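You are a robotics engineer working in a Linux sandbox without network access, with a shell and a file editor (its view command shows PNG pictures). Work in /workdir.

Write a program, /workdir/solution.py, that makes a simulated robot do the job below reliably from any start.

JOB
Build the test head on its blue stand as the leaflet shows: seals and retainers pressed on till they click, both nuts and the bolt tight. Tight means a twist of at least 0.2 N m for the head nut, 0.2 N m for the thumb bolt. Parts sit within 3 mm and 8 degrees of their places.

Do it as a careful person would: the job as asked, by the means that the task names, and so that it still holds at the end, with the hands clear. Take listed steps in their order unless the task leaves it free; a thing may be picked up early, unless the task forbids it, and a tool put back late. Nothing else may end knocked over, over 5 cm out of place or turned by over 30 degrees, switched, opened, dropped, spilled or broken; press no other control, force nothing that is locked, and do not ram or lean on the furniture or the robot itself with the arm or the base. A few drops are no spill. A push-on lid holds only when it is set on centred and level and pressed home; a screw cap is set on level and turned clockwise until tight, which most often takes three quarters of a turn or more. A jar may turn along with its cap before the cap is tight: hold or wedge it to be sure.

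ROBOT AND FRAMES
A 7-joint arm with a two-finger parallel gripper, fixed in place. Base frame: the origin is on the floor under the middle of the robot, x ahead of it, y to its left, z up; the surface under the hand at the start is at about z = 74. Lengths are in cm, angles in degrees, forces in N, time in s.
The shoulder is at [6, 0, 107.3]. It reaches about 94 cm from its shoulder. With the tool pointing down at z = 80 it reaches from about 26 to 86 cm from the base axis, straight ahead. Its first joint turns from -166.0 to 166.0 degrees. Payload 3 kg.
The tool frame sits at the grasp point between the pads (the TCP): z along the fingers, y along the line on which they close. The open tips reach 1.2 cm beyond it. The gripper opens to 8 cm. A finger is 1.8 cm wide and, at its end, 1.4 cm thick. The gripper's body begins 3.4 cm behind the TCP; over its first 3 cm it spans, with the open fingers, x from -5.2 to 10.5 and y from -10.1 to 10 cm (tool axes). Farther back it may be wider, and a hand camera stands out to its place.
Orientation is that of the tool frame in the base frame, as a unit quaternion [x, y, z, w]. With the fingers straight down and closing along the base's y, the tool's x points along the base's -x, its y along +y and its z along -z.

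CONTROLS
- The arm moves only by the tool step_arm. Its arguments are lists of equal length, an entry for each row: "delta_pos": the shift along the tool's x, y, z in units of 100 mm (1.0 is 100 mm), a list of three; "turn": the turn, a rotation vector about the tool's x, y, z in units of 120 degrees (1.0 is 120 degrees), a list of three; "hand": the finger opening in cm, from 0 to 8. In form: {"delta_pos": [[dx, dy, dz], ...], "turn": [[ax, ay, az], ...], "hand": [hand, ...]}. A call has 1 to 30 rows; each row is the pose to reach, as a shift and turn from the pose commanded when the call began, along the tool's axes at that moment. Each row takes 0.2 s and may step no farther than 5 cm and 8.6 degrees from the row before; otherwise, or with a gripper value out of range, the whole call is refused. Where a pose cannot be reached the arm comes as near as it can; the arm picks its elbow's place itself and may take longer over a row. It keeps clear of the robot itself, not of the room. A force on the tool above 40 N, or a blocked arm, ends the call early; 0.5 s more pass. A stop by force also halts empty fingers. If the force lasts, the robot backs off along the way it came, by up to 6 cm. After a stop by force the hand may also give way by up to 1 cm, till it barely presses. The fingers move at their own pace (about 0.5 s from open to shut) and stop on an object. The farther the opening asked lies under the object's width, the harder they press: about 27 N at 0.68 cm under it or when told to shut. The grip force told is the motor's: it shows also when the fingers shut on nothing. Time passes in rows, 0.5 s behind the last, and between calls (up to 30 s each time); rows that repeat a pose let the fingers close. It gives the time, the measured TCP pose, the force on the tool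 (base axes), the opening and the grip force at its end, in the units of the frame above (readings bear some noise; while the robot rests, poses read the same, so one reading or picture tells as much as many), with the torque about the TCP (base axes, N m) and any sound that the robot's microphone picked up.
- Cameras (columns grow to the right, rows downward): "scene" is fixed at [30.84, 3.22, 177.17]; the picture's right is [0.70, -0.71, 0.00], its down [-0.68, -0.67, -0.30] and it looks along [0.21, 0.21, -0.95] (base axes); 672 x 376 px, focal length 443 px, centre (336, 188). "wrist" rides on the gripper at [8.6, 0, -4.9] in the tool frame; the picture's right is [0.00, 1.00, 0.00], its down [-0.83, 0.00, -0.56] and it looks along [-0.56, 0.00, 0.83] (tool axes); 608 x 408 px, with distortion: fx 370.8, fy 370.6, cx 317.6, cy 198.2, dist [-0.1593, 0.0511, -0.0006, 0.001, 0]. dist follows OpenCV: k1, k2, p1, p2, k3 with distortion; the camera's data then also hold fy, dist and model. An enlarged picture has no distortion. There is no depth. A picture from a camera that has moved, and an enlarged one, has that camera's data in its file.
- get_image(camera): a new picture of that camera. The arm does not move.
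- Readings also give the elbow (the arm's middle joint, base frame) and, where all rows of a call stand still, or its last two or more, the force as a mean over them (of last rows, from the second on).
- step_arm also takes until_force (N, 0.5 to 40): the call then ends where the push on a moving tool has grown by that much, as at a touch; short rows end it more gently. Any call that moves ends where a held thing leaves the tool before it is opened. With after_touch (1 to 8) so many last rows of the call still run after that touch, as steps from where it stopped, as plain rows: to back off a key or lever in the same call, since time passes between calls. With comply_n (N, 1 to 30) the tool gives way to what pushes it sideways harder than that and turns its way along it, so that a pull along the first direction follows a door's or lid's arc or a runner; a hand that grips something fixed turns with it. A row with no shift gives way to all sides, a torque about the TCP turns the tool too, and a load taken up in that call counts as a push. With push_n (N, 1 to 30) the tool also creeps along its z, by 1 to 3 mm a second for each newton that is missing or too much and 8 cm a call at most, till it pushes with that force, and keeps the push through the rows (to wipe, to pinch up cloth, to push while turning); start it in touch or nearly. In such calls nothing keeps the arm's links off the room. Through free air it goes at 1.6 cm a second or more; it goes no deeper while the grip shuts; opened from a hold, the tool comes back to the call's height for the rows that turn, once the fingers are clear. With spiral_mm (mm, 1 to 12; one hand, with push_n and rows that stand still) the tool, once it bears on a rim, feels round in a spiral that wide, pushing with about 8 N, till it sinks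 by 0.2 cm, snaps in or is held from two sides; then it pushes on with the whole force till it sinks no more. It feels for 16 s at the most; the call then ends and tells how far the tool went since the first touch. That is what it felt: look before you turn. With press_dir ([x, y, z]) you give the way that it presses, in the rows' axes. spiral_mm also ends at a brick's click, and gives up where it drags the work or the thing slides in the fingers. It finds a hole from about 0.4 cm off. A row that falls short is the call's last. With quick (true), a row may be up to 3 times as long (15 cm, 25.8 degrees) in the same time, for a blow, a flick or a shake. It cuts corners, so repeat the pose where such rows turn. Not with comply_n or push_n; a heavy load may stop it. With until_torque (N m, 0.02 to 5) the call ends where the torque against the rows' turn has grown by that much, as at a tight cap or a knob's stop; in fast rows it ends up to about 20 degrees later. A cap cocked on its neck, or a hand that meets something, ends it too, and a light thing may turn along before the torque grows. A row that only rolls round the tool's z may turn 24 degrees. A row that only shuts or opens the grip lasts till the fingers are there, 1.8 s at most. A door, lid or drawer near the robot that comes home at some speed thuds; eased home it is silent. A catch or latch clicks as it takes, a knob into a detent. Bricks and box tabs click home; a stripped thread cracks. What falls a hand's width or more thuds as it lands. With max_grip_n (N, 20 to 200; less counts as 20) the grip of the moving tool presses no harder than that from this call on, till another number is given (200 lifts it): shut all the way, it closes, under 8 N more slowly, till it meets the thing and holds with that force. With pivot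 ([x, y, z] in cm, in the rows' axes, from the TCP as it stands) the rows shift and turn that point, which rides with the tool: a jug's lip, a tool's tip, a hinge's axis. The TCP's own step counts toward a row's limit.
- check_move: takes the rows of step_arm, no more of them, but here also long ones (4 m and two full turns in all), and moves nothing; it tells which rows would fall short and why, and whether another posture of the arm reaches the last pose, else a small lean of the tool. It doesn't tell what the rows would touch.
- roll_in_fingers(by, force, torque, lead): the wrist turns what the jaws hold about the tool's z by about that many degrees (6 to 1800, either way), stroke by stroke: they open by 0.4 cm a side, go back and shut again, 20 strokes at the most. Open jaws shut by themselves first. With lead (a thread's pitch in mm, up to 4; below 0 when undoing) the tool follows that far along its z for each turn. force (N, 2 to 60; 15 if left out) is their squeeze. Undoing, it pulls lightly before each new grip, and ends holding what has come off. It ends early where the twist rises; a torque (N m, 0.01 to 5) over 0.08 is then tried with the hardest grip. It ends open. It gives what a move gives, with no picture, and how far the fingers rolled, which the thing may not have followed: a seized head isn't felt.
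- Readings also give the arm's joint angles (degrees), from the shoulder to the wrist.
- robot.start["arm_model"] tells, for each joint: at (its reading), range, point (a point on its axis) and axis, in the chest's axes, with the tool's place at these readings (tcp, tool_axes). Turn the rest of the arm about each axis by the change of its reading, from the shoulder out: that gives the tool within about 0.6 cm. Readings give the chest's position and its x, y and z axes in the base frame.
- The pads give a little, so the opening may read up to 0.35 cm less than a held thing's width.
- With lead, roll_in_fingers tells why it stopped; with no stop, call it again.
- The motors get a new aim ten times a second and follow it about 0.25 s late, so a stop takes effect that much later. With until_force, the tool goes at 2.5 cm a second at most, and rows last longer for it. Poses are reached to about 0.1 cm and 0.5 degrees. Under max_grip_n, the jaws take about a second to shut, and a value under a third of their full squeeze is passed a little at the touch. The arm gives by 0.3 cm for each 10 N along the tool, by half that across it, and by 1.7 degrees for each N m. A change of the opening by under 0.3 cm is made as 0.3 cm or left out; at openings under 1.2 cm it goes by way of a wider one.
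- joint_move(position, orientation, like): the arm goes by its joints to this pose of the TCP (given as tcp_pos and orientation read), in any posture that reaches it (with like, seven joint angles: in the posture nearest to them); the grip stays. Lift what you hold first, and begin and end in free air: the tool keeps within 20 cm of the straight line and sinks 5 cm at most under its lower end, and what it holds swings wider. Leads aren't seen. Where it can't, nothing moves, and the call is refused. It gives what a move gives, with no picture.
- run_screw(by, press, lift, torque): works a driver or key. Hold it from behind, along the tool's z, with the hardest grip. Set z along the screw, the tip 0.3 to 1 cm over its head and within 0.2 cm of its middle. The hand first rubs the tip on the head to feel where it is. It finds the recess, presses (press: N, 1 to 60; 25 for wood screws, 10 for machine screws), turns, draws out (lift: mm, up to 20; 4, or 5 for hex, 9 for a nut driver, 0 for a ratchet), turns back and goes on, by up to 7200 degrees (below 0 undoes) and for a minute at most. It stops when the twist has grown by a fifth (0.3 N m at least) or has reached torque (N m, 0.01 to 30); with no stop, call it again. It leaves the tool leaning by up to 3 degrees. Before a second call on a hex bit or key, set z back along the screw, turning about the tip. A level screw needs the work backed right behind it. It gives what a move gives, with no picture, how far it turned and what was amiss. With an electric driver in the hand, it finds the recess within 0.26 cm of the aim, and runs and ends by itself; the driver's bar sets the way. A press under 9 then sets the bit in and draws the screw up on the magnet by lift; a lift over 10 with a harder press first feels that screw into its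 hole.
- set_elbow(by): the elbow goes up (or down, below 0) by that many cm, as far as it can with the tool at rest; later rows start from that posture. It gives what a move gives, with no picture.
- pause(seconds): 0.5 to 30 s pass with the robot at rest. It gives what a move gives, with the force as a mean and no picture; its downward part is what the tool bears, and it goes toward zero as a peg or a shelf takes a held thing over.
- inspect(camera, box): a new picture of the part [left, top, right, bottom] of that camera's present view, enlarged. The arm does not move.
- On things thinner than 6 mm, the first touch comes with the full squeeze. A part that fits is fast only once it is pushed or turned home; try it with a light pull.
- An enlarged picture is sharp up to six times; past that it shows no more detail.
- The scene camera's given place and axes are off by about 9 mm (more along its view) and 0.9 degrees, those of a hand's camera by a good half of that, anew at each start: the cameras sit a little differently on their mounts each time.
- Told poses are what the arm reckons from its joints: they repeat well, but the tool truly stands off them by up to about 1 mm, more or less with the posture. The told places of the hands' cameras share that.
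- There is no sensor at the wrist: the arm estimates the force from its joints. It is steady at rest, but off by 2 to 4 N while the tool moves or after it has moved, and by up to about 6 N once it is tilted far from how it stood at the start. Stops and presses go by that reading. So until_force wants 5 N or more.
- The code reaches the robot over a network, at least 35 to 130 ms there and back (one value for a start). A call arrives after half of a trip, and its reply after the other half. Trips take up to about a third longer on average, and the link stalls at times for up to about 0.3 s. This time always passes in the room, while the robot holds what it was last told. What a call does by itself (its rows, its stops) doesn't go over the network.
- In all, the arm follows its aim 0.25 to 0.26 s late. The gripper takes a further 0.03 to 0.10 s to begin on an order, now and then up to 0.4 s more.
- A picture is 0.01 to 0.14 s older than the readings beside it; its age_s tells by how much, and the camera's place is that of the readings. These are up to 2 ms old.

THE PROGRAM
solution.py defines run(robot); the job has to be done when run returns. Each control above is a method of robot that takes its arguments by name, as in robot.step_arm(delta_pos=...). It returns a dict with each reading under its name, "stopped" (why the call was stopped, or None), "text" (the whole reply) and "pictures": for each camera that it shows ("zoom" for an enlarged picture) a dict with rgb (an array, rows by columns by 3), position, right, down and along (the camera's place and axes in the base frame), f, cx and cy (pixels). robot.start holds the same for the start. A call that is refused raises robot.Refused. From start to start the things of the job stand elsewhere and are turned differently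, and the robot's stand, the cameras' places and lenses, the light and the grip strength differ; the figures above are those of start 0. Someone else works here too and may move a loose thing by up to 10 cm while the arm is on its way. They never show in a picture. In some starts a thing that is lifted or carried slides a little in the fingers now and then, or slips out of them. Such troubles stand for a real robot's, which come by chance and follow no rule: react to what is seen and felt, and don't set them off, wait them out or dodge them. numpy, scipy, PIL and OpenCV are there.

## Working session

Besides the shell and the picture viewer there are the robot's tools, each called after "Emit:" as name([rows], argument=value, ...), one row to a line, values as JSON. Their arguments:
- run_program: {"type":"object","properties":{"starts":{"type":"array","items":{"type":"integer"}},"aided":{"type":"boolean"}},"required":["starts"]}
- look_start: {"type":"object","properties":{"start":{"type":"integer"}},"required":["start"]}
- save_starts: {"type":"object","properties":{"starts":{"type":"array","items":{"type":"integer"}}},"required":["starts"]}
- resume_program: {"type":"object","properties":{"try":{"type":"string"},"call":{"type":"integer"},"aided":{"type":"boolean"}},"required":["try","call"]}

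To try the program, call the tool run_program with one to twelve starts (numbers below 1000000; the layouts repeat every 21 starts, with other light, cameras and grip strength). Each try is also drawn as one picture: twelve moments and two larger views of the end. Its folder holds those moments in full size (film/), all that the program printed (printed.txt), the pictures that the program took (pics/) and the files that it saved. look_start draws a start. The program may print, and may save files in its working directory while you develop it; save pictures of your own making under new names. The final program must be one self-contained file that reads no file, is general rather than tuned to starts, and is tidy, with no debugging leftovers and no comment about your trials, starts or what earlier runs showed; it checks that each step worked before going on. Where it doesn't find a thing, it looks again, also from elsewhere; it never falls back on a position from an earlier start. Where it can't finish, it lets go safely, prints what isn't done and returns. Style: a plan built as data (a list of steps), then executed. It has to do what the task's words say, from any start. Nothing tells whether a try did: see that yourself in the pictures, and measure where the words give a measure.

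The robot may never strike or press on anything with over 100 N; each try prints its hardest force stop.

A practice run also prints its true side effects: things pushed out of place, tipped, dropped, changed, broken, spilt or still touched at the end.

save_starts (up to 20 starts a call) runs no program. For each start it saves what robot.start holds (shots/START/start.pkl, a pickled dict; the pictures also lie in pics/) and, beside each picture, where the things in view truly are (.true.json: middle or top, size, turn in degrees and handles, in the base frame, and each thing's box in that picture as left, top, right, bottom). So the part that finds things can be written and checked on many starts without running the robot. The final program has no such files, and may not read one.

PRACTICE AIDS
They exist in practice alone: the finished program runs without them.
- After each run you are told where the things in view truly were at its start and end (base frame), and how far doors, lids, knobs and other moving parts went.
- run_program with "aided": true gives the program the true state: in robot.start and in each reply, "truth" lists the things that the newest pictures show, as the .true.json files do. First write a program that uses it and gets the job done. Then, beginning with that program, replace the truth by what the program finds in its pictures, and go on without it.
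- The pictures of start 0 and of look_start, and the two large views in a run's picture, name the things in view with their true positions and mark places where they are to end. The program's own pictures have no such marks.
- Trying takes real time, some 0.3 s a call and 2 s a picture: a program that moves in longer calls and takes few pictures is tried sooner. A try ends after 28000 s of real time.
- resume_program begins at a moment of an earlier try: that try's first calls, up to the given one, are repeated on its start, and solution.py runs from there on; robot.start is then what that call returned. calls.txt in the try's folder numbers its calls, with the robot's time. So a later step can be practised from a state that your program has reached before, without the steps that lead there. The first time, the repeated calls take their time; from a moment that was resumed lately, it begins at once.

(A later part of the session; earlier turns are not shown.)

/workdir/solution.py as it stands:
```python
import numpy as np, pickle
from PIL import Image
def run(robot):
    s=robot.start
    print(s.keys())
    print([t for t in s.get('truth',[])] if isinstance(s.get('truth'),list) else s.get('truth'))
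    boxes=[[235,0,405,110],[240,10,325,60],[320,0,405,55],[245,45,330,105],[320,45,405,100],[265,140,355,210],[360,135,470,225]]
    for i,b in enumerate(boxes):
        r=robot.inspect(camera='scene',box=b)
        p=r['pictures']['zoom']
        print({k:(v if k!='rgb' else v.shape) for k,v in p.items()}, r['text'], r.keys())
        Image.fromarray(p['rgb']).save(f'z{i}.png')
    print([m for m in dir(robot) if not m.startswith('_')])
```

Emit:
run_program(starts=[2], aided=true)

```text
start 2: the program ran to its end; ended at 2 s after 7 calls; force stops 0; side effects: none; picture: runs/002_start2/film.png
truly, at the start (base frame, cm): bright intake valve middle [30.9, 31.6, 78.5], turned -138.0 degrees; black exhaust valve middle [46.5, 61.1, 78.5], turned 112.0 degrees; cylinder head middle [33.3, 45.2, 76.4], turned -17.0 degrees; spring seat middle [62.9, 4.9, 75.8], turned -45.0 degrees; valve spring middle [55.0, 7.1, 75.2], turned 51.0 degrees; lash cap middle [80.5, -19.1, 74.5], turned -86.0 degrees; spring seat middle [67.2, 9.2, 75.8], turned -45.0 degrees; valve spring middle [50.4, 15.9, 75.6], turned 33.0 degrees; lash cap middle [69.9, -11.9, 74.5], turned -81.0 degrees; rocker carrier middle [81.0, -3.8, 78.5], turned 8.0 degrees; spring retainer middle [85.7, -15.5, 74.5], turned 73.0 degrees; head nut middle [22.8, 34.5, 74.7], turned -49.0 degrees; stem seal middle [74.2, 7.4, 75.3], turned 136.0 degrees; spring retainer middle [67.9, 22.5, 74.5], turned -29.0 degrees; head nut middle [56.7, 48.2, 74.7], turned 53.0 degrees; thumb bolt middle [67.3, 31.4, 74.9], turned -1.0 degrees
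truly, at the end (base frame, cm): bright intake valve middle [30.9, 31.6, 78.5], turned -138.0 degrees; black exhaust valve middle [46.5, 61.1, 78.5], turned 112.0 degrees; cylinder head middle [33.3, 45.2, 76.4], turned -17.0 degrees; spring seat middle [62.9, 4.9, 75.8], turned -45.0 degrees; valve spring middle [55.0, 7.1, 75.2], turned 51.0 degrees; lash cap middle [80.5, -19.1, 74.5], turned -86.0 degrees; spring seat middle [67.2, 9.2, 75.8], turned -45.0 degrees; valve spring middle [50.4, 15.9, 75.6], turned 33.0 degrees; lash cap middle [69.9, -11.9, 74.5], turned -81.0 degrees; rocker carrier middle [81.0, -3.8, 78.5], turned 8.0 degrees; spring retainer middle [85.7, -15.5, 74.5], turned 73.0 degrees; head nut middle [22.8, 34.5, 74.7], turned -49.0 degrees; stem seal middle [74.2, 7.4, 75.3], turned 136.0 degrees; spring retainer middle [67.9, 22.5, 74.5], turned -29.0 degrees; head nut middle [56.7, 48.2, 74.7], turned 53.0 degrees; thumb bolt middle [67.3, 31.4, 74.9], turned -1.0 degrees
 has an f, cx and cy of its own', 'truth', 'pictures'])
{'position': array([ 33.84,  -4.99, 219.28]), 'right': array([ 0.7007, -0.7135,  0.    ]), 'down': array([-0.6967, -0.6842, -0.2153]), 'along': array([ 0.1536,  0.1509, -0.9765]), 'f': 3884.3, 'cx': 738.3, 'cy': 1338.6, 'age_s': 0.08, 'rgb': (376, 672, 3)} 7.52 times; it has an f, cx and cy of its own dict_keys(['stopped', 'text', '7.52 times; it has an f, cx and cy of its own', 'truth', 'pictures'])
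{'position': array([ 33.84,  -4.99, 219.28]), 'right': array([ 0.7007, -0.7135,  0.    ]), 'down': array([-0.6967, -0.6842, -0.2153]), 'along': array([ 0.1536,  0.1509, -0.9765]), 'f': 3531.2, 'cx': 154.8, 'cy': 1285.2, 'age_s': 0.083, 'rgb': (376, 672, 3)} 6.84 times; it has an f, cx and cy of its own dict_keys(['stopped', 'text', '6.84 times; it has an f, cx and cy of its own', 'truth', 'pictures'])
{'position': array([ 33.84,  -4.99, 219.28]), 'right': array([ 0.7007, -0.7135,  0.    ]), 'down': array([-0.6967, -0.6842, -0.2153]), 'along': array([ 0.1536,  0.1509, -0.9765]), 'f': 3236.9, 'cx': 639.9, 'cy': 896.1, 'age_s': 0.077, 'rgb': (376, 672, 3)} 6.27 times; it has an f, cx and cy of its own dict_keys(['stopped', 'text', '6.27 times; it has an f, cx and cy of its own', 'truth', 'pictures'])
{'position': array([ 33.84,  -4.99, 219.28]), 'right': array([ 0.7007, -0.7135,  0.    ]), 'down': array([-0.6967, -0.6842, -0.2153]), 'along': array([ 0.1536,  0.1509, -0.9765]), 'f': 3531.2, 'cx': 154.8, 'cy': 977.6, 'age_s': 0.117, 'rgb': (376, 672, 3)} 6.84 times; it has an f, cx and cy of its own dict_keys(['stopped', 'text', '6.84 times; it has an f, cx and cy of its own', 'truth', 'pictures'])
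{'position': array([ 33.84,  -4.99, 219.28]), 'right': array([ 0.7007, -0.7135,  0.    ]), 'down': array([-0.6967, -0.6842, -0.2153]), 'along': array([ 0.1536,  0.1509, -0.9765]), 'f': 2774.5, 'cx': 475.7, 'cy': 257.8, 'age_s': 0.111, 'rgb': (376, 672, 3)} 5.37 times; it has an f, cx and cy of its own dict_keys(['stopped', 'text', '5.37 times; it has an f, cx and cy of its own', 'truth', 'pictures'])
{'position': array([ 33.84,  -4.99, 219.28]), 'right': array([ 0.7007, -0.7135,  0.    ]), 'down': array([-0.6967, -0.6842, -0.2153]), 'along': array([ 0.1536,  0.1509, -0.9765]), 'f': 2157.9, 'cx': 6.0, 'cy': 221.4, 'age_s': 0.115, 'rgb': (376, 672, 3)} 4.18 times; it has an f, cx and cy of its own dict_keys(['stopped', 'text', '4.18 times; it has an f, cx and cy of its own', 'truth', 'pictures'])
['Refused', 'start']
```

```bash
cd /workdir; ls -R runs/002_start2; head -c 3000 runs/002_start2/printed.txt; cat runs/002_start2/calls.txt; python3 -c "
from PIL import Image
import glob
W=Image.new('RGB',(672*2,376*3))
for i in range(6):
    W.paste(Image.open(f'runs/002_start2/z{i+1}.png'),((i%2)*672,(i//2)*376))
W.save('/tmp/a.png')
"
```

```text
runs/002_start2:
calls.txt
film
film.png
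pics
printed.txt
solution.py
z0.png
z1.png
z2.png
z3.png
z4.png
z5.png
z6.png

runs/002_start2/film:
00_0s.png
01_0s.png
02_0s.png
03_0s.png
04_0s.png
05_0s.png
06_2s.png
07_2s.png
08_2s.png
09_2s.png
10_2s.png
11_2s.png

runs/002_start2/pics:
000_scene.json
000_scene.png
000_wrist.json
000_wrist.png
001_zoom.json
001_zoom.png
002_zoom.json
002_zoom.png
003_zoom.json
003_zoom.png
004_zoom.json
004_zoom.png
005_zoom.json
005_zoom.png
006_zoom.json
006_zoom.png
007_zoom.json
007_zoom.png
dict_keys(['stopped', 'text', 'time', 'tcp_pos', 'orientation', 'wrist_force', 'moment', 'finger_gap', 'grasp_force', 'joint angles', 'elbow', 'chest position', 'chest axes', 'truth', 'pictures', 'arm_model'])
[{'name': 'bright intake valve', 'centre': [30.9, 31.6, 78.5], 'size': [3.2, 3.2, 9.0], 'yaw': -138.0, 'tilt': 0, 'foot_top_z': [74.0, 83.0]}, {'name': 'black exhaust valve', 'centre': [46.5, 61.1, 78.5], 'size': [2.7, 2.7, 9.0], 'yaw': 112.0, 'tilt': 0, 'foot_top_z': [74.0, 83.0]}, {'name': 'cylinder head', 'centre': [33.3, 45.2, 76.4], 'size': [16.2, 5.6, 4.8], 'yaw': -17.0, 'tilt': 0, 'foot_top_z': [74.0, 78.7]}, {'name': 'spring seat', 'centre': [62.9, 4.9, 75.8], 'size': [2.7, 2.6, 0.7], 'yaw': -45.0, 'tilt': 0, 'foot_top_z': [75.5, 76.2]}, {'name': 'valve spring', 'centre': [55.0, 7.1, 75.2], 'size': [2.4, 2.3, 3.2], 'yaw': 51.0, 'tilt': 90, 'foot_top_z': [73.5, 76.8]}, {'name': 'lash cap', 'centre': [80.5, -19.1, 74.5], 'size': [1.3, 1.3, 1.0], 'yaw': -86.0, 'tilt': 0, 'foot_top_z': [74.0, 75.0]}, {'name': 'spring seat', 'centre': [67.2, 9.2, 75.8], 'size': [2.7, 2.6, 0.7], 'yaw': -45.0, 'tilt': 0, 'foot_top_z': [75.5, 76.2]}, {'name': 'valve spring', 'centre': [50.4, 15.9, 75.6], 'size': [2.4, 2.3, 3.2], 'yaw': 33.0, 'tilt': 0, 'foot_top_z': [74.0, 77.2]}, {'name': 'lash cap',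 'centre': [69.9, -11.9, 74.5], 'size': [1.3, 1.3, 1.0], 'yaw': -81.0, 'tilt': 0, 'foot_top_z': [74.0, 75.0]}, {'name': 'rocker carrier', 'centre': [81.0, -3.8, 78.5], 'size': [6.2, 5.1, 7.4], 'yaw': 8.0, 'tilt': 0, 'foot_top_z': [74.8, 82.2]}, {'name': 'spring retainer', 'centre': [85.7, -15.5, 74.5], 'size': [2.5, 2.4, 1.0], 'yaw': 73.0, 'tilt': 0, 'foot_top_z': [74.0, 75.0]}, {'name': 'head nut', 'centre': [22.8, 34.5, 74.7], 'size': [2.6, 2.5, 1.5], 'yaw': -49.0, 'tilt': 0, 'foot_top_z': [74.0, 75.5]}, {'name': 'stem seal', 'centre': [74.2, 7.4, 75.3], 'size': [1.6, 1.5, 1.0], 'yaw': 136.0, 'tilt': 0, 'foot_top_z': [74.8, 75.8]}, {'name': 'spring retainer', 'centre': [67.9, 22.5, 74.5], 'size': [2.5, 2.4, 1.0], 'yaw': -29.0, 'tilt': 0, 'foot_top_z': [74.0, 75.0]}, {'name': 'head nut', 'centre': [56.7, 48.2, 74.7], 'size': [2.6, 2.5, 1.5], 'yaw': 53.0, 'tilt': 0, 'foot_top_z': [74.0, 75.5]}, {'name': 'thumb bolt', 'centre': [67.3, 31.4, 74.9], 'size': [2.6, 2.6, 9.9], 'yaw': -1.0, 'tilt': 84, 'foot_top_z': [72.8, 76.9]}]
{'position': array([ 33.84,  -4.99, 219.28]), 'right': array([ 0.7007, -0.7135,  0.    ]), 'down': array([-0.6967, -0.6842, -0.2153]), 'along': array([ 0.1536,  0.1509, -0.9765]), 'f': 1765.6, 'cx': 390.7, 'cy': 642.6, 'age_s': 0.116, 'rgb': (376, 672, 3)} 3.42 times; it has an f, cx and cy of its own dict_keys(['stopped', 'text', '3.42 times; it has an f, cx and cy of its own', 'truth', 'pictures'])
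{'position': array([ 33.84,  -4.99, 219.28]), 'right': array([ 0.7007, -0.7135,  0.    ]), 'down': array([-0.6967, -0.6842, -0.2153]), 'along': array([ 0.1536,  0.1509, -0.9765]), 'f': 3884.3, 'cx': 738.3, 'cy': 1338.6, 'age_s': 0.08, 'rgb': (371 0.1 s inspect
2 0.3 s inspect
3 0.6 s inspect
4 0.8 s inspect
5 1.1 s inspect
6 1.3 s inspect
7 1.6 s inspect
```

View /tmp/a.png

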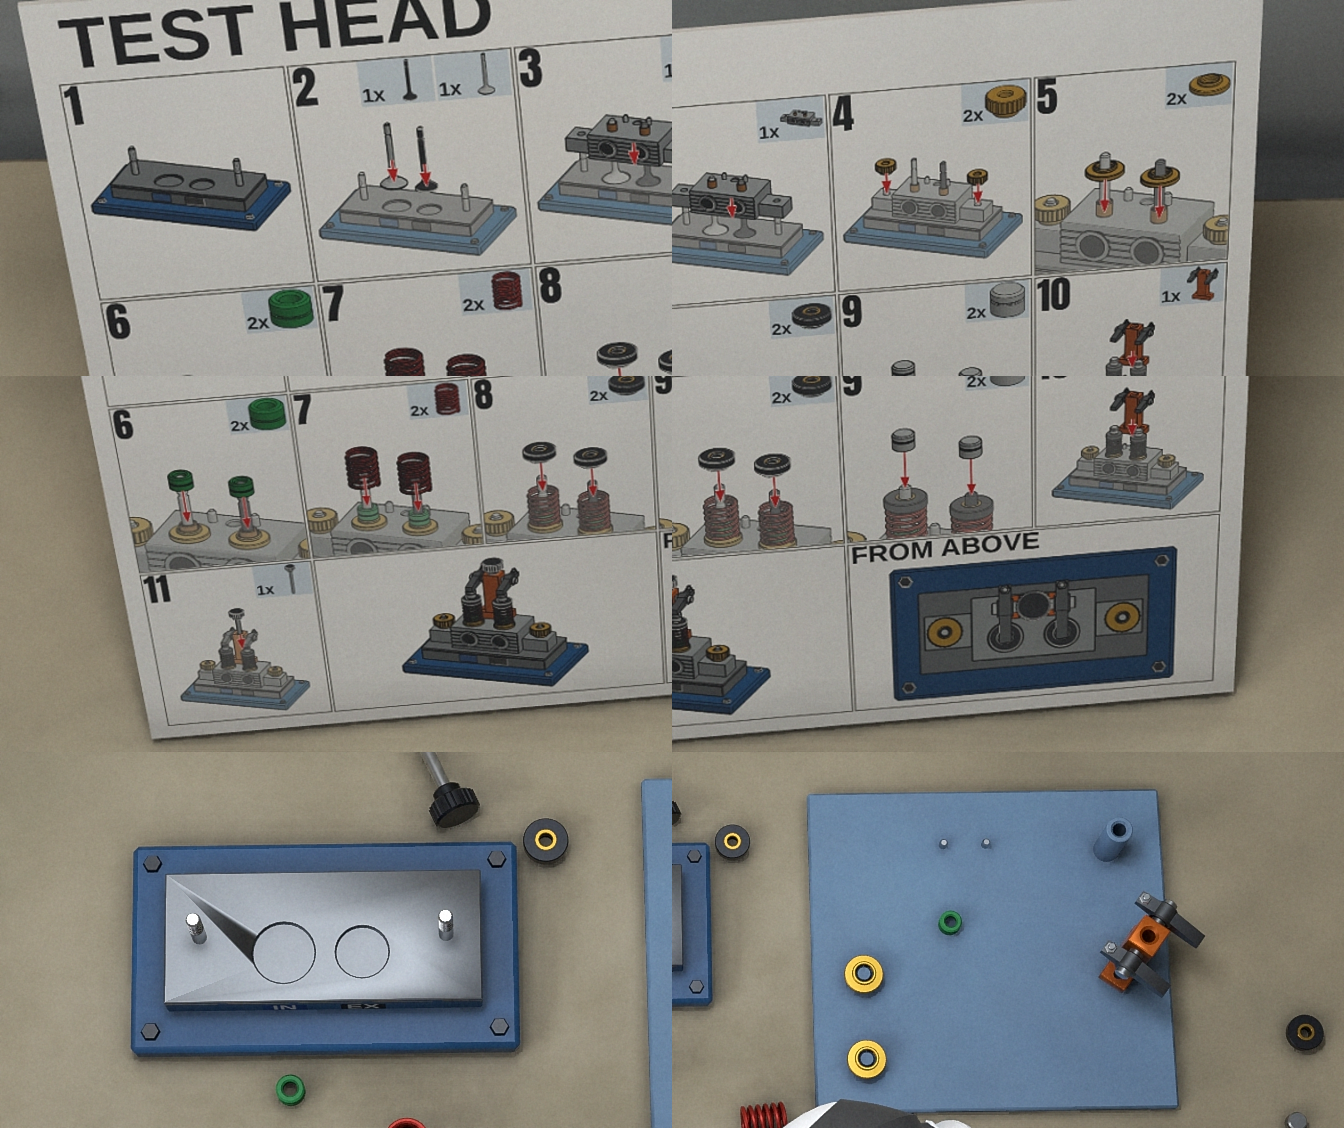

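View /workdir/runs/002_start2/film.png

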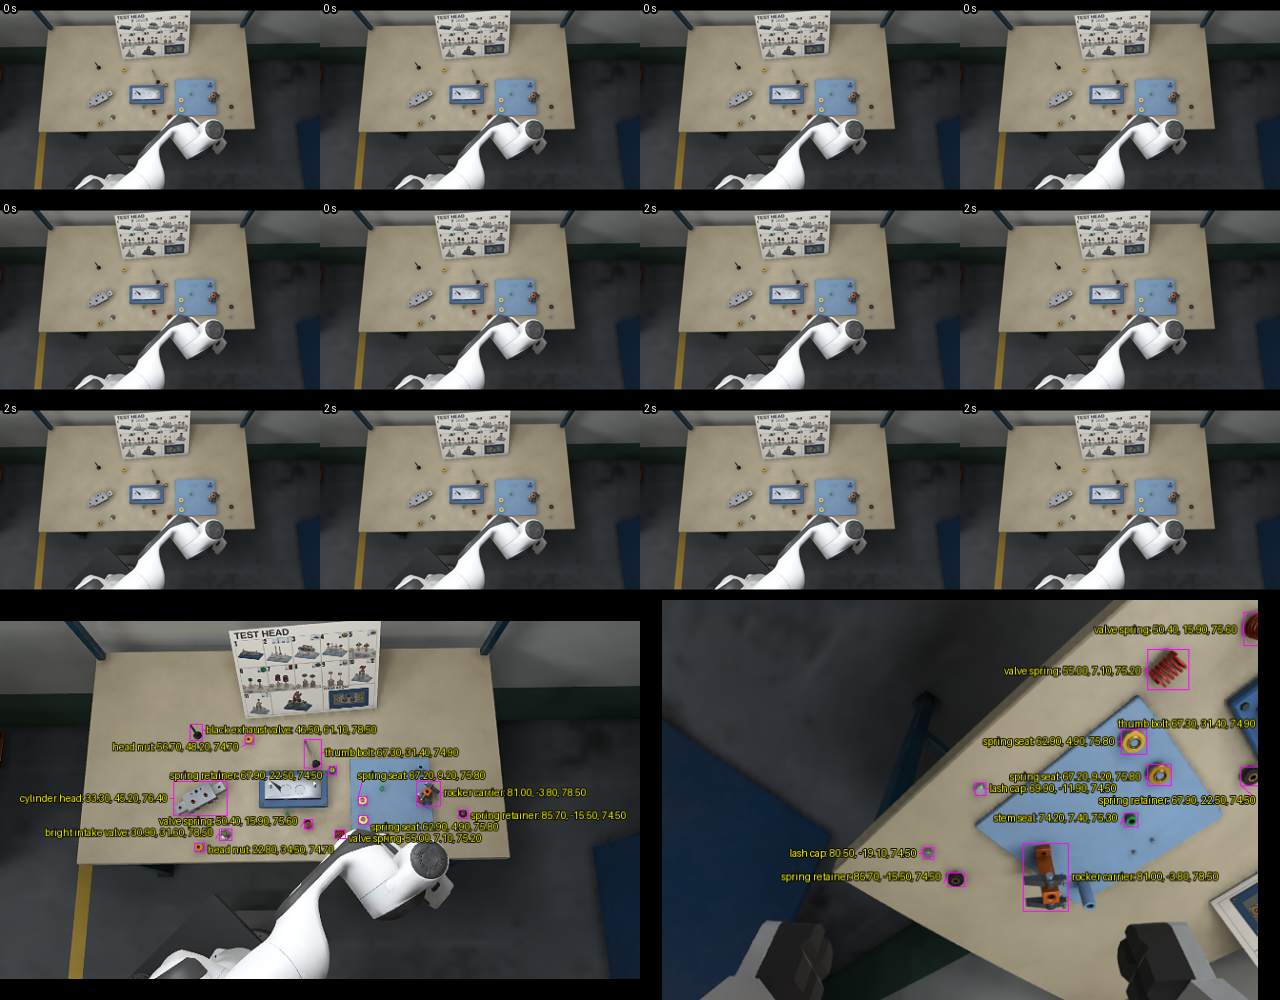

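```bash
cd /workdir; cat > dev/lib0.py <<'EOF'
import numpy as np, pickle, time, os
from PIL import Image
from scipy.spatial.transform import Rotation as Rot
def Rz(a): return Rot.from_euler('z',a,degrees=True).as_matrix()
def Ry(a): return Rot.from_euler('y',a,degrees=True).as_matrix()
def Rx(a): return Rot.from_euler('x',a,degrees=True).as_matrix()
DOWN=np.diag([-1.,1,-1])
CAM_P=np.array([8.6,0,-4.9]); 
class A:
    def __init__(s,robot):
        s.r=robot; s.upd(robot.start); s.hand=robot.start['finger_gap']; s.log=[]
    def upd(s,r):
        s.last=r; s.p=np.array(r['tcp_pos'],float); s.R=Rot.from_quat(r['orientation']).as_matrix(); s.q=r['joint angles']
    def go(s,p,R=None,hand=None,step=4.,rstep=8.,**kw):
        R=s.R if R is None else R
        if hand is not None: s.hand=hand
        for it in range(5):
            d=s.R.T@(np.array(p)-s.p); w=Rot.from_matrix(s.R.T@R).as_rotvec(degrees=True)
            n=max(1,int(np.ceil(max(np.linalg.norm(d)/step,np.linalg.norm(w)/rstep))))
            m=min(n,30)
            r=s.r.step_arm(delta_pos=[(d*(i+1)/n/10).tolist() for i in range(m)],turn=[(w*(i+1)/n/120).tolist() for i in range(m)],hand=[s.hand]*m,**kw)
            s.upd(r)
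            if m==n or r['stopped']: break
        return r
    def jm(s,p,R,like=None):
        kw={} if like is None else {'like':list(like)}
        r=s.r.joint_move(position=list(map(float,p)),orientation=Rot.from_matrix(R).as_quat().tolist(),**kw); s.upd(r); return r
    def shot(s,name,box=None,cam='wrist'):
        r=s.r.get_image(camera=cam) if box is None else s.r.inspect(camera=cam,box=[int(b) for b in box])
        p=list(r['pictures'].values())[0]
        Image.fromarray(p['rgb']).save(name+'.png')
        d={k:v for k,v in p.items() if k!='rgb'}; d.update(tcp=s.p,R=s.R,q=s.q,truth=r.get('truth'),name=name,gap=s.last['finger_gap'])
        pickle.dump(d,open(name+'.pkl','wb'))
        return p
EOF
cat > dev/e1.py <<'EOF'
def run(robot):
    a=A(robot)
    print(os.getcwd(), os.path.exists('/workdir/dev'))
    t=time.time()
    r=a.go(a.p+[0,0,5]); print(r['text'], r.keys(), r['pictures'].keys(), time.time()-t)
    T={}
    for t in robot.start['truth']: T.setdefault(t['name'],[]).append(t)
    # leaflet
    c=np.array([72,52,86.])
    for i,(tilt,dist) in enumerate([(20,40)]):
        R=Rz(45)@Ry(-tilt)@DOWN
        al=R@np.array([-0.56,0,0.83])
        p=c-al*dist-R@CAM_P
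        r=a.go(p,R); print(r['text'])
        t=time.time(); a.shot('leaf'); print(time.time()-t)
        for j in range(3):
            for k in range(3):
                a.shot(f'leaf{j}{k}',[80+k*150,40+j*100,80+k*150+160,40+j*100+107])
    print(time.time()-t)
EOF
cat dev/lib0.py dev/e1.py > solution.py
```

```text
(no output)
```

Emit:
run_program(starts=[2], aided=true)

```text
start 2: the program crashed; ended at 0 s after 1 calls; force stops 0; side effects: none; picture: runs/003_start2/film.png
truly, at the start (base frame, cm): bright intake valve middle [30.9, 31.6, 78.5], turned -138.0 degrees; black exhaust valve middle [46.5, 61.1, 78.5], turned 112.0 degrees; cylinder head middle [33.3, 45.2, 76.4], turned -17.0 degrees; spring seat middle [62.9, 4.9, 75.8], turned -45.0 degrees; valve spring middle [55.0, 7.1, 75.2], turned 51.0 degrees; lash cap middle [80.5, -19.1, 74.5], turned -86.0 degrees; spring seat middle [67.2, 9.2, 75.8], turned -45.0 degrees; valve spring middle [50.4, 15.9, 75.6], turned 33.0 degrees; lash cap middle [69.9, -11.9, 74.5], turned -81.0 degrees; rocker carrier middle [81.0, -3.8, 78.5], turned 8.0 degrees; spring retainer middle [85.7, -15.5, 74.5], turned 73.0 degrees; head nut middle [22.8, 34.5, 74.7], turned -49.0 degrees; stem seal middle [74.2, 7.4, 75.3], turned 136.0 degrees; spring retainer middle [67.9, 22.5, 74.5], turned -29.0 degrees; head nut middle [56.7, 48.2, 74.7], turned 53.0 degrees; thumb bolt middle [67.3, 31.4, 74.9], turned -1.0 degrees
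truly, at the end (base frame, cm): bright intake valve middle [30.9, 31.6, 78.5], turned -138.0 degrees; black exhaust valve middle [46.5, 61.1, 78.5], turned 112.0 degrees; cylinder head middle [33.3, 45.2, 76.4], turned -17.0 degrees; spring seat middle [62.9, 4.9, 75.8], turned -45.0 degrees; valve spring middle [55.0, 7.1, 75.2], turned 51.0 degrees; lash cap middle [80.5, -19.1, 74.5], turned -86.0 degrees; spring seat middle [67.2, 9.2, 75.8], turned -45.0 degrees; valve spring middle [50.4, 15.9, 75.6], turned 33.0 degrees; lash cap middle [69.9, -11.9, 74.5], turned -81.0 degrees; rocker carrier middle [81.0, -3.8, 78.5], turned 8.0 degrees; spring retainer middle [85.7, -15.5, 74.5], turned 73.0 degrees; head nut middle [22.8, 34.5, 74.7], turned -49.0 degrees; stem seal middle [74.2, 7.4, 75.3], turned 136.0 degrees; spring retainer middle [67.9, 22.5, 74.5], turned -29.0 degrees; head nut middle [56.7, 48.2, 74.7], turned 53.0 degrees; thumb bolt middle [67.3, 31.4, 74.9], turned -1.0 degrees
/workdir/runs/003_start2 True
Traceback (most recent call last):
  File "solution.py", line 39, in run
    r=a.go(a.p+[0,0,5]); print(r['text'], r.keys(), r['pictures'].keys(), time.time()-t)
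  File "solution.py", line 21, in go
    r=s.r.step_arm(delta_pos=[(d*(i+1)/n/10).tolist() for i in range(m)],turn=[(w*(i+1)/n/120).tolist() for i in range(m)],hand=[s.hand]*m,**kw)
Refused: 8.01 is not a number from 0 to 8
```

```bash
cd /workdir; sed -i "s/s.hand=robot.start\['finger_gap'\]/s.hand=min(8,robot.start['finger_gap'])/" dev/lib0.py; cat dev/lib0.py dev/e1.py > solution.py
```

```text
(no output)
```

Emit:
run_program(starts=[2], aided=true)

```text
start 2: the program ran to its end; ended at 7 s after 12 calls; force stops 0; side effects: none; picture: runs/004_start2/film.png
truly, at the start (base frame, cm): bright intake valve middle [30.9, 31.6, 78.5], turned -138.0 degrees; black exhaust valve middle [46.5, 61.1, 78.5], turned 112.0 degrees; cylinder head middle [33.3, 45.2, 76.4], turned -17.0 degrees; spring seat middle [62.9, 4.9, 75.8], turned -45.0 degrees; valve spring middle [55.0, 7.1, 75.2], turned 51.0 degrees; lash cap middle [80.5, -19.1, 74.5], turned -86.0 degrees; spring seat middle [67.2, 9.2, 75.8], turned -45.0 degrees; valve spring middle [50.4, 15.9, 75.6], turned 33.0 degrees; lash cap middle [69.9, -11.9, 74.5], turned -81.0 degrees; rocker carrier middle [81.0, -3.8, 78.5], turned 8.0 degrees; spring retainer middle [85.7, -15.5, 74.5], turned 73.0 degrees; head nut middle [22.8, 34.5, 74.7], turned -49.0 degrees; stem seal middle [74.2, 7.4, 75.3], turned 136.0 degrees; spring retainer middle [67.9, 22.5, 74.5], turned -29.0 degrees; head nut middle [56.7, 48.2, 74.7], turned 53.0 degrees; thumb bolt middle [67.3, 31.4, 74.9], turned -1.0 degrees
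truly, at the end (base frame, cm): black exhaust valve middle [46.5, 61.1, 78.5], turned 112.0 degrees; cylinder head middle [33.3, 45.2, 76.4], turned -17.0 degrees; spring seat middle [62.9, 4.9, 75.8], turned -45.0 degrees; valve spring middle [55.0, 7.1, 75.2], turned 51.0 degrees; spring seat middle [67.2, 9.2, 75.8], turned -45.0 degrees; valve spring middle [50.4, 15.9, 75.6], turned 33.0 degrees; rocker carrier middle [81.0, -3.8, 78.5], turned 8.0 degrees; spring retainer middle [85.7, -15.5, 74.5], turned 73.0 degrees; spring retainer middle [67.9, 22.5, 74.5], turned -29.0 degrees; head nut middle [56.7, 48.2, 74.7], turned 53.0 degrees; thumb bolt middle [67.3, 31.4, 74.9], turned -1.0 degrees; leaflet middle [83.2, 47.8, 87.3], turned -41.0 degrees
/workdir/runs/004_start2 True
time: 1.0
tcp_pos: [54.1, -12.34, 111.71]
orientation: [0.001, 1.0, 0.0, -0.001]
wrist_force: [-0.1, 0.1, -0.3]
moment: [0.0, 0.2, 0.01]
finger_gap: 8.01
grasp_force: 0.1
joint angles: [18.4, -12.4, -30.7, 123.5, -6.8, 67.4, -8.9]
elbow: [7.51, -3.9, 139.68]
joints allow a turn about the tool's z of: [130.0, -240.0]
chest position: [-0.0, 0.01, 107.32]
chest axes: [[1.0, 0.0, 0.0], [0.0, 1.0, 0.0], [0.0, 0.0, 1.0]] dict_keys(['stopped', 'text', 'time', 'tcp_pos', 'orientation', 'wrist_force', 'moment', 'finger_gap', 'grasp_force', 'joint angles', 'elbow', "joints allow a turn about the tool's z of", 'chest position', 'chest axes', 'truth', 'pictures']) dict_keys([]) 0.5398736000061035
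time: 4.1
tcp_pos: [55.9, 36.0, 107.93]
orientation: [-0.376, 0.91, 0.066, 0.162]
wrist_force: [-0.5, -0.3, -0.3]
moment: [0.09, -0.1, 0.1]
finger_gap: 8.01
grasp_force: 0.2
joint angles: [40.3, 2.5, -5.0, 120.7, 5.7, 37.1, -13.6]
elbow: [13.8, 5.59, 138.51]
joints allow a turn about the tool's z of: [130.0, -190.0]
chest position: [-0.01, -0.0, 107.32]
chest axes: [[1.0, 0.0, 0.0001], [0.0, 1.0, 0.0001], [-0.0001, -0.0001, 1.0]]
0.9004924297332764
7.679872035980225
```

```bash
cd /workdir; cat > dev/mont.py <<'EOF'
import sys,glob
from PIL import Image, ImageDraw
def mont(files,out,cols=3,scale=1.0):
    ims=[Image.open(f).convert('RGB') for f in files]
    w=int(max(i.width for i in ims)*scale);h=int(max(i.height for i in ims)*scale)
    W=Image.new('RGB',(w*cols,h*((len(ims)+cols-1)//cols)))
    for k,(i,f) in enumerate(zip(ims,files)):
        if scale!=1: i=i.resize((int(i.width*scale),int(i.height*scale)),Image.LANCZOS)
        ImageDraw.Draw(i).text((3,3),f.split('/')[-1],fill=(255,255,0))
        W.paste(i,((k%cols)*w,(k//cols)*h))
    W.save(out)
if __name__=='__main__':
    mont(sys.argv[4:],sys.argv[1],int(sys.argv[2]),float(sys.argv[3]))
EOF
python3 dev/mont.py /tmp/a.png 3 1 runs/004_start2/leaf??.png runs/004_start2/leaf.png
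```

```text
(no output)
```

View /tmp/a.png

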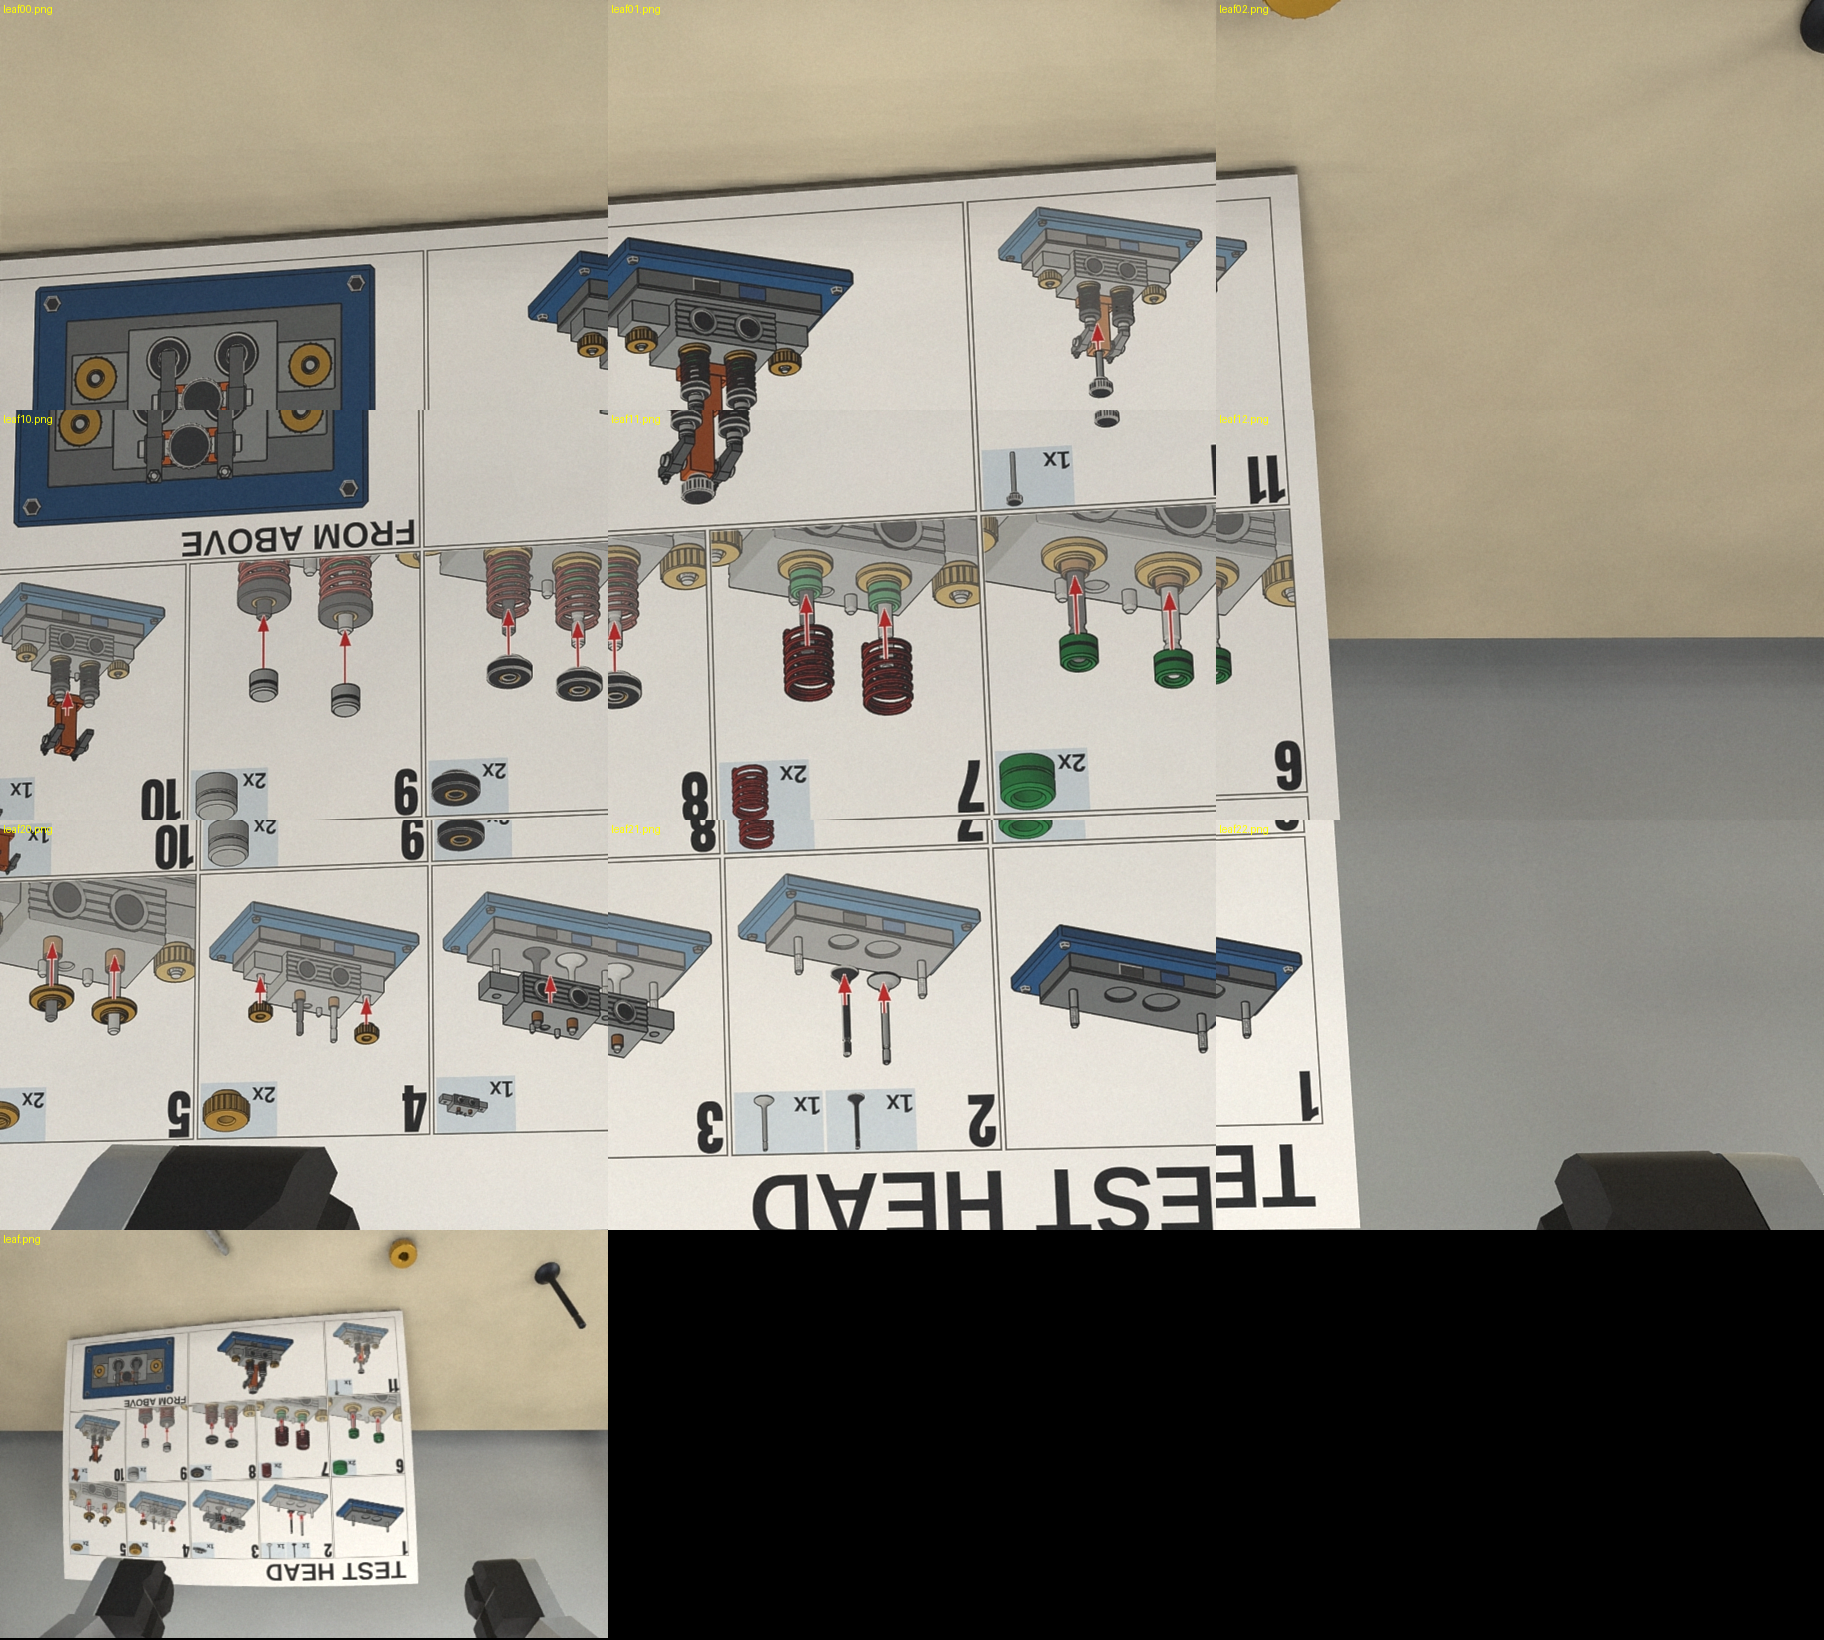

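```bash
cd /workdir; cat >> dev/lib0.py <<'EOF'
    def look(s,c,az,el,dist):
        # camera looks along azimuth az, el degrees below level
        R=Rz(az)@Ry(el-56)@DOWN
        al=R@np.array([-0.56,0,0.83]); al/=np.linalg.norm(al)
        p=np.array(c)-al*dist-R@CAM_P
        return s.go(p,R)
    def zoom(s,name,c,size):
        pc=s.p+s.R@CAM_P; v=s.R.T@(np.array(c)-pc)
        z=v@[-0.56,0,0.83]; u=317.6+370.8*v[1]/z; w=198.2+370.8*(v@[-0.83,0,-0.56])/z
        h=max(34,370.8*size/z/2)
        return s.shot(name,[max(0,u-h*1.49),max(0,w-h),min(608,u+h*1.49),min(408,w+h)])
EOF
cat > dev/e2.py <<'EOF'
def run(robot):
    a=A(robot)
    T=list(robot.start['truth'])
    T.append(dict(name='stand',centre=[55,29,76],size=[14,14,14]))
    seen=set()
    for t in T:
        n=t['name'].replace(' ','_')
        if n in seen and n!='valve_spring': continue
        if n in seen: n+='2'
        seen.add(n)
        c=np.array(t['centre']); az=np.degrees(np.arctan2(c[1],c[0]))
        sz=max(t['size'])+2.
        if n=='cylinder_head': sz=13
        a.go([a.p[0],a.p[1],102])
        for k,(daz,el,d) in enumerate([(0,88,24),(0,56,24),(0,30,30)]):
            r=a.look(c,az+daz,el,d)
            print(n,k,r['tcp_pos'],r['stopped'])
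            a.zoom(f'{n}_{k}',c,sz)
EOF
cat dev/lib0.py dev/e2.py > solution.py
```

```text
(no output)
```

Emit:
run_program(starts=[2], aided=true)

```text
start 2: the program crashed; ended at 54 s after 45 calls; force stops 0; side effects: none; picture: runs/005_start2/film.png
truly, at the start (base frame, cm): bright intake valve middle [30.9, 31.6, 78.5], turned -138.0 degrees; black exhaust valve middle [46.5, 61.1, 78.5], turned 112.0 degrees; cylinder head middle [33.3, 45.2, 76.4], turned -17.0 degrees; spring seat middle [62.9, 4.9, 75.8], turned -45.0 degrees; valve spring middle [55.0, 7.1, 75.2], turned 51.0 degrees; lash cap middle [80.5, -19.1, 74.5], turned -86.0 degrees; spring seat middle [67.2, 9.2, 75.8], turned -45.0 degrees; valve spring middle [50.4, 15.9, 75.6], turned 33.0 degrees; lash cap middle [69.9, -11.9, 74.5], turned -81.0 degrees; rocker carrier middle [81.0, -3.8, 78.5], turned 8.0 degrees; spring retainer middle [85.7, -15.5, 74.5], turned 73.0 degrees; head nut middle [22.8, 34.5, 74.7], turned -49.0 degrees; stem seal middle [74.2, 7.4, 75.3], turned 136.0 degrees; spring retainer middle [67.9, 22.5, 74.5], turned -29.0 degrees; head nut middle [56.7, 48.2, 74.7], turned 53.0 degrees; thumb bolt middle [67.3, 31.4, 74.9], turned -1.0 degrees
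truly, at the end (base frame, cm): bright intake valve middle [30.9, 31.6, 78.5], turned -138.0 degrees; black exhaust valve middle [46.5, 61.1, 78.5], turned 112.0 degrees; cylinder head middle [33.3, 45.2, 76.4], turned -17.0 degrees; spring seat middle [62.9, 4.9, 75.8], turned -45.0 degrees; valve spring middle [55.0, 7.1, 75.2], turned 51.0 degrees; lash cap middle [80.5, -19.1, 74.5], turned -86.0 degrees; spring seat middle [67.2, 9.2, 75.8], turned -45.0 degrees; valve spring middle [50.4, 15.9, 75.6], turned 33.0 degrees; lash cap middle [69.9, -11.9, 74.5], turned -81.0 degrees; rocker carrier middle [81.0, -3.8, 78.5], turned 8.0 degrees; spring retainer middle [85.7, -15.5, 74.5], turned 73.0 degrees; head nut middle [22.8, 34.5, 74.7], turned -49.0 degrees; spring retainer middle [67.9, 22.5, 74.5], turned -29.0 degrees; head nut middle [56.7, 48.2, 74.7], turned 53.0 degrees; thumb bolt middle [67.3, 31.4, 74.9], turned -1.0 degrees; kitting board middle [75.0, 4.2, 76.9], turned -45.0 degrees
bright_intake_valve 0 [33.69, 34.3, 93.82] None
bright_intake_valve 1 [27.47, 28.22, 93.45] None
bright_intake_valve 2 [24.41, 25.06, 93.24] None
black_exhaust_valve 0 [45.21, 58.17, 95.03] None
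black_exhaust_valve 1 [43.53, 57.26, 93.43] None
black_exhaust_valve 2 [36.71, 48.27, 92.8] None
cylinder_head 0 [35.65, 48.34, 91.62] None
cylinder_head 1 [30.47, 41.28, 91.39] None
cylinder_head 2 [23.71, 32.29, 90.9] None
spring_seat 0 [66.83, 5.07, 91.22] None
spring_seat 1 [57.96, 4.51, 90.78] None
spring_seat 2 [46.97, 3.66, 90.23] None
valve_spring 0 [58.96, 7.61, 90.52] None
valve_spring 1 [50.14, 6.5, 90.12] None
valve_spring 2 [39.05, 5.03, 89.74] None
lash_cap 0 [43.11, 2.89, 100.7] None
lash_cap 1 [45.99, 1.0, 99.43] None
lash_cap 2 [64.82, -15.45, 88.81] None
valve_spring2 0 [64.17, -14.43, 95.29] None
Traceback (most recent call last):
  File "solution.py", line 63, in run
    a.zoom(f'{n}_{k}',c,sz)
    ~~~~~~^^^^^^^^^^^^^^^^^
  File "solution.py", line 45, in zoom
    return s.shot(name,[max(0,u-h*1.49),max(0,w-h),min(608,u+h*1.49),min(408,w+h)])
           ~~~~~~^^^^^^^^^^^^^^^^^^^^^^^^^^^^^^^^^^^^^^^^^^^^^^^^^^^^^^^^^^^^^^^^^^
  File "solution.py", line 29, in shot
    r=s.r.get_image(camera=cam) if box is None else s.r.inspect(camera=cam,box=[int(b) for b in box])
                                                    ~~~~~~~~~~~^^^^^^^^^^^^^^^^^^^^^^^^^^^^^^^^^^^^^^
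Refused: 6187 is not a number from 0 to 608
```

```bash
cd /workdir; python3 dev/mont.py /tmp/a.png 3 1 runs/005_start2/{bright*,black*,cyl*,spring_seat*}.png;  python3 dev/mont.py /tmp/b.png 3 1 runs/005_start2/{valve_spring_*,lash*2}.png
```

```text
(no output)
```

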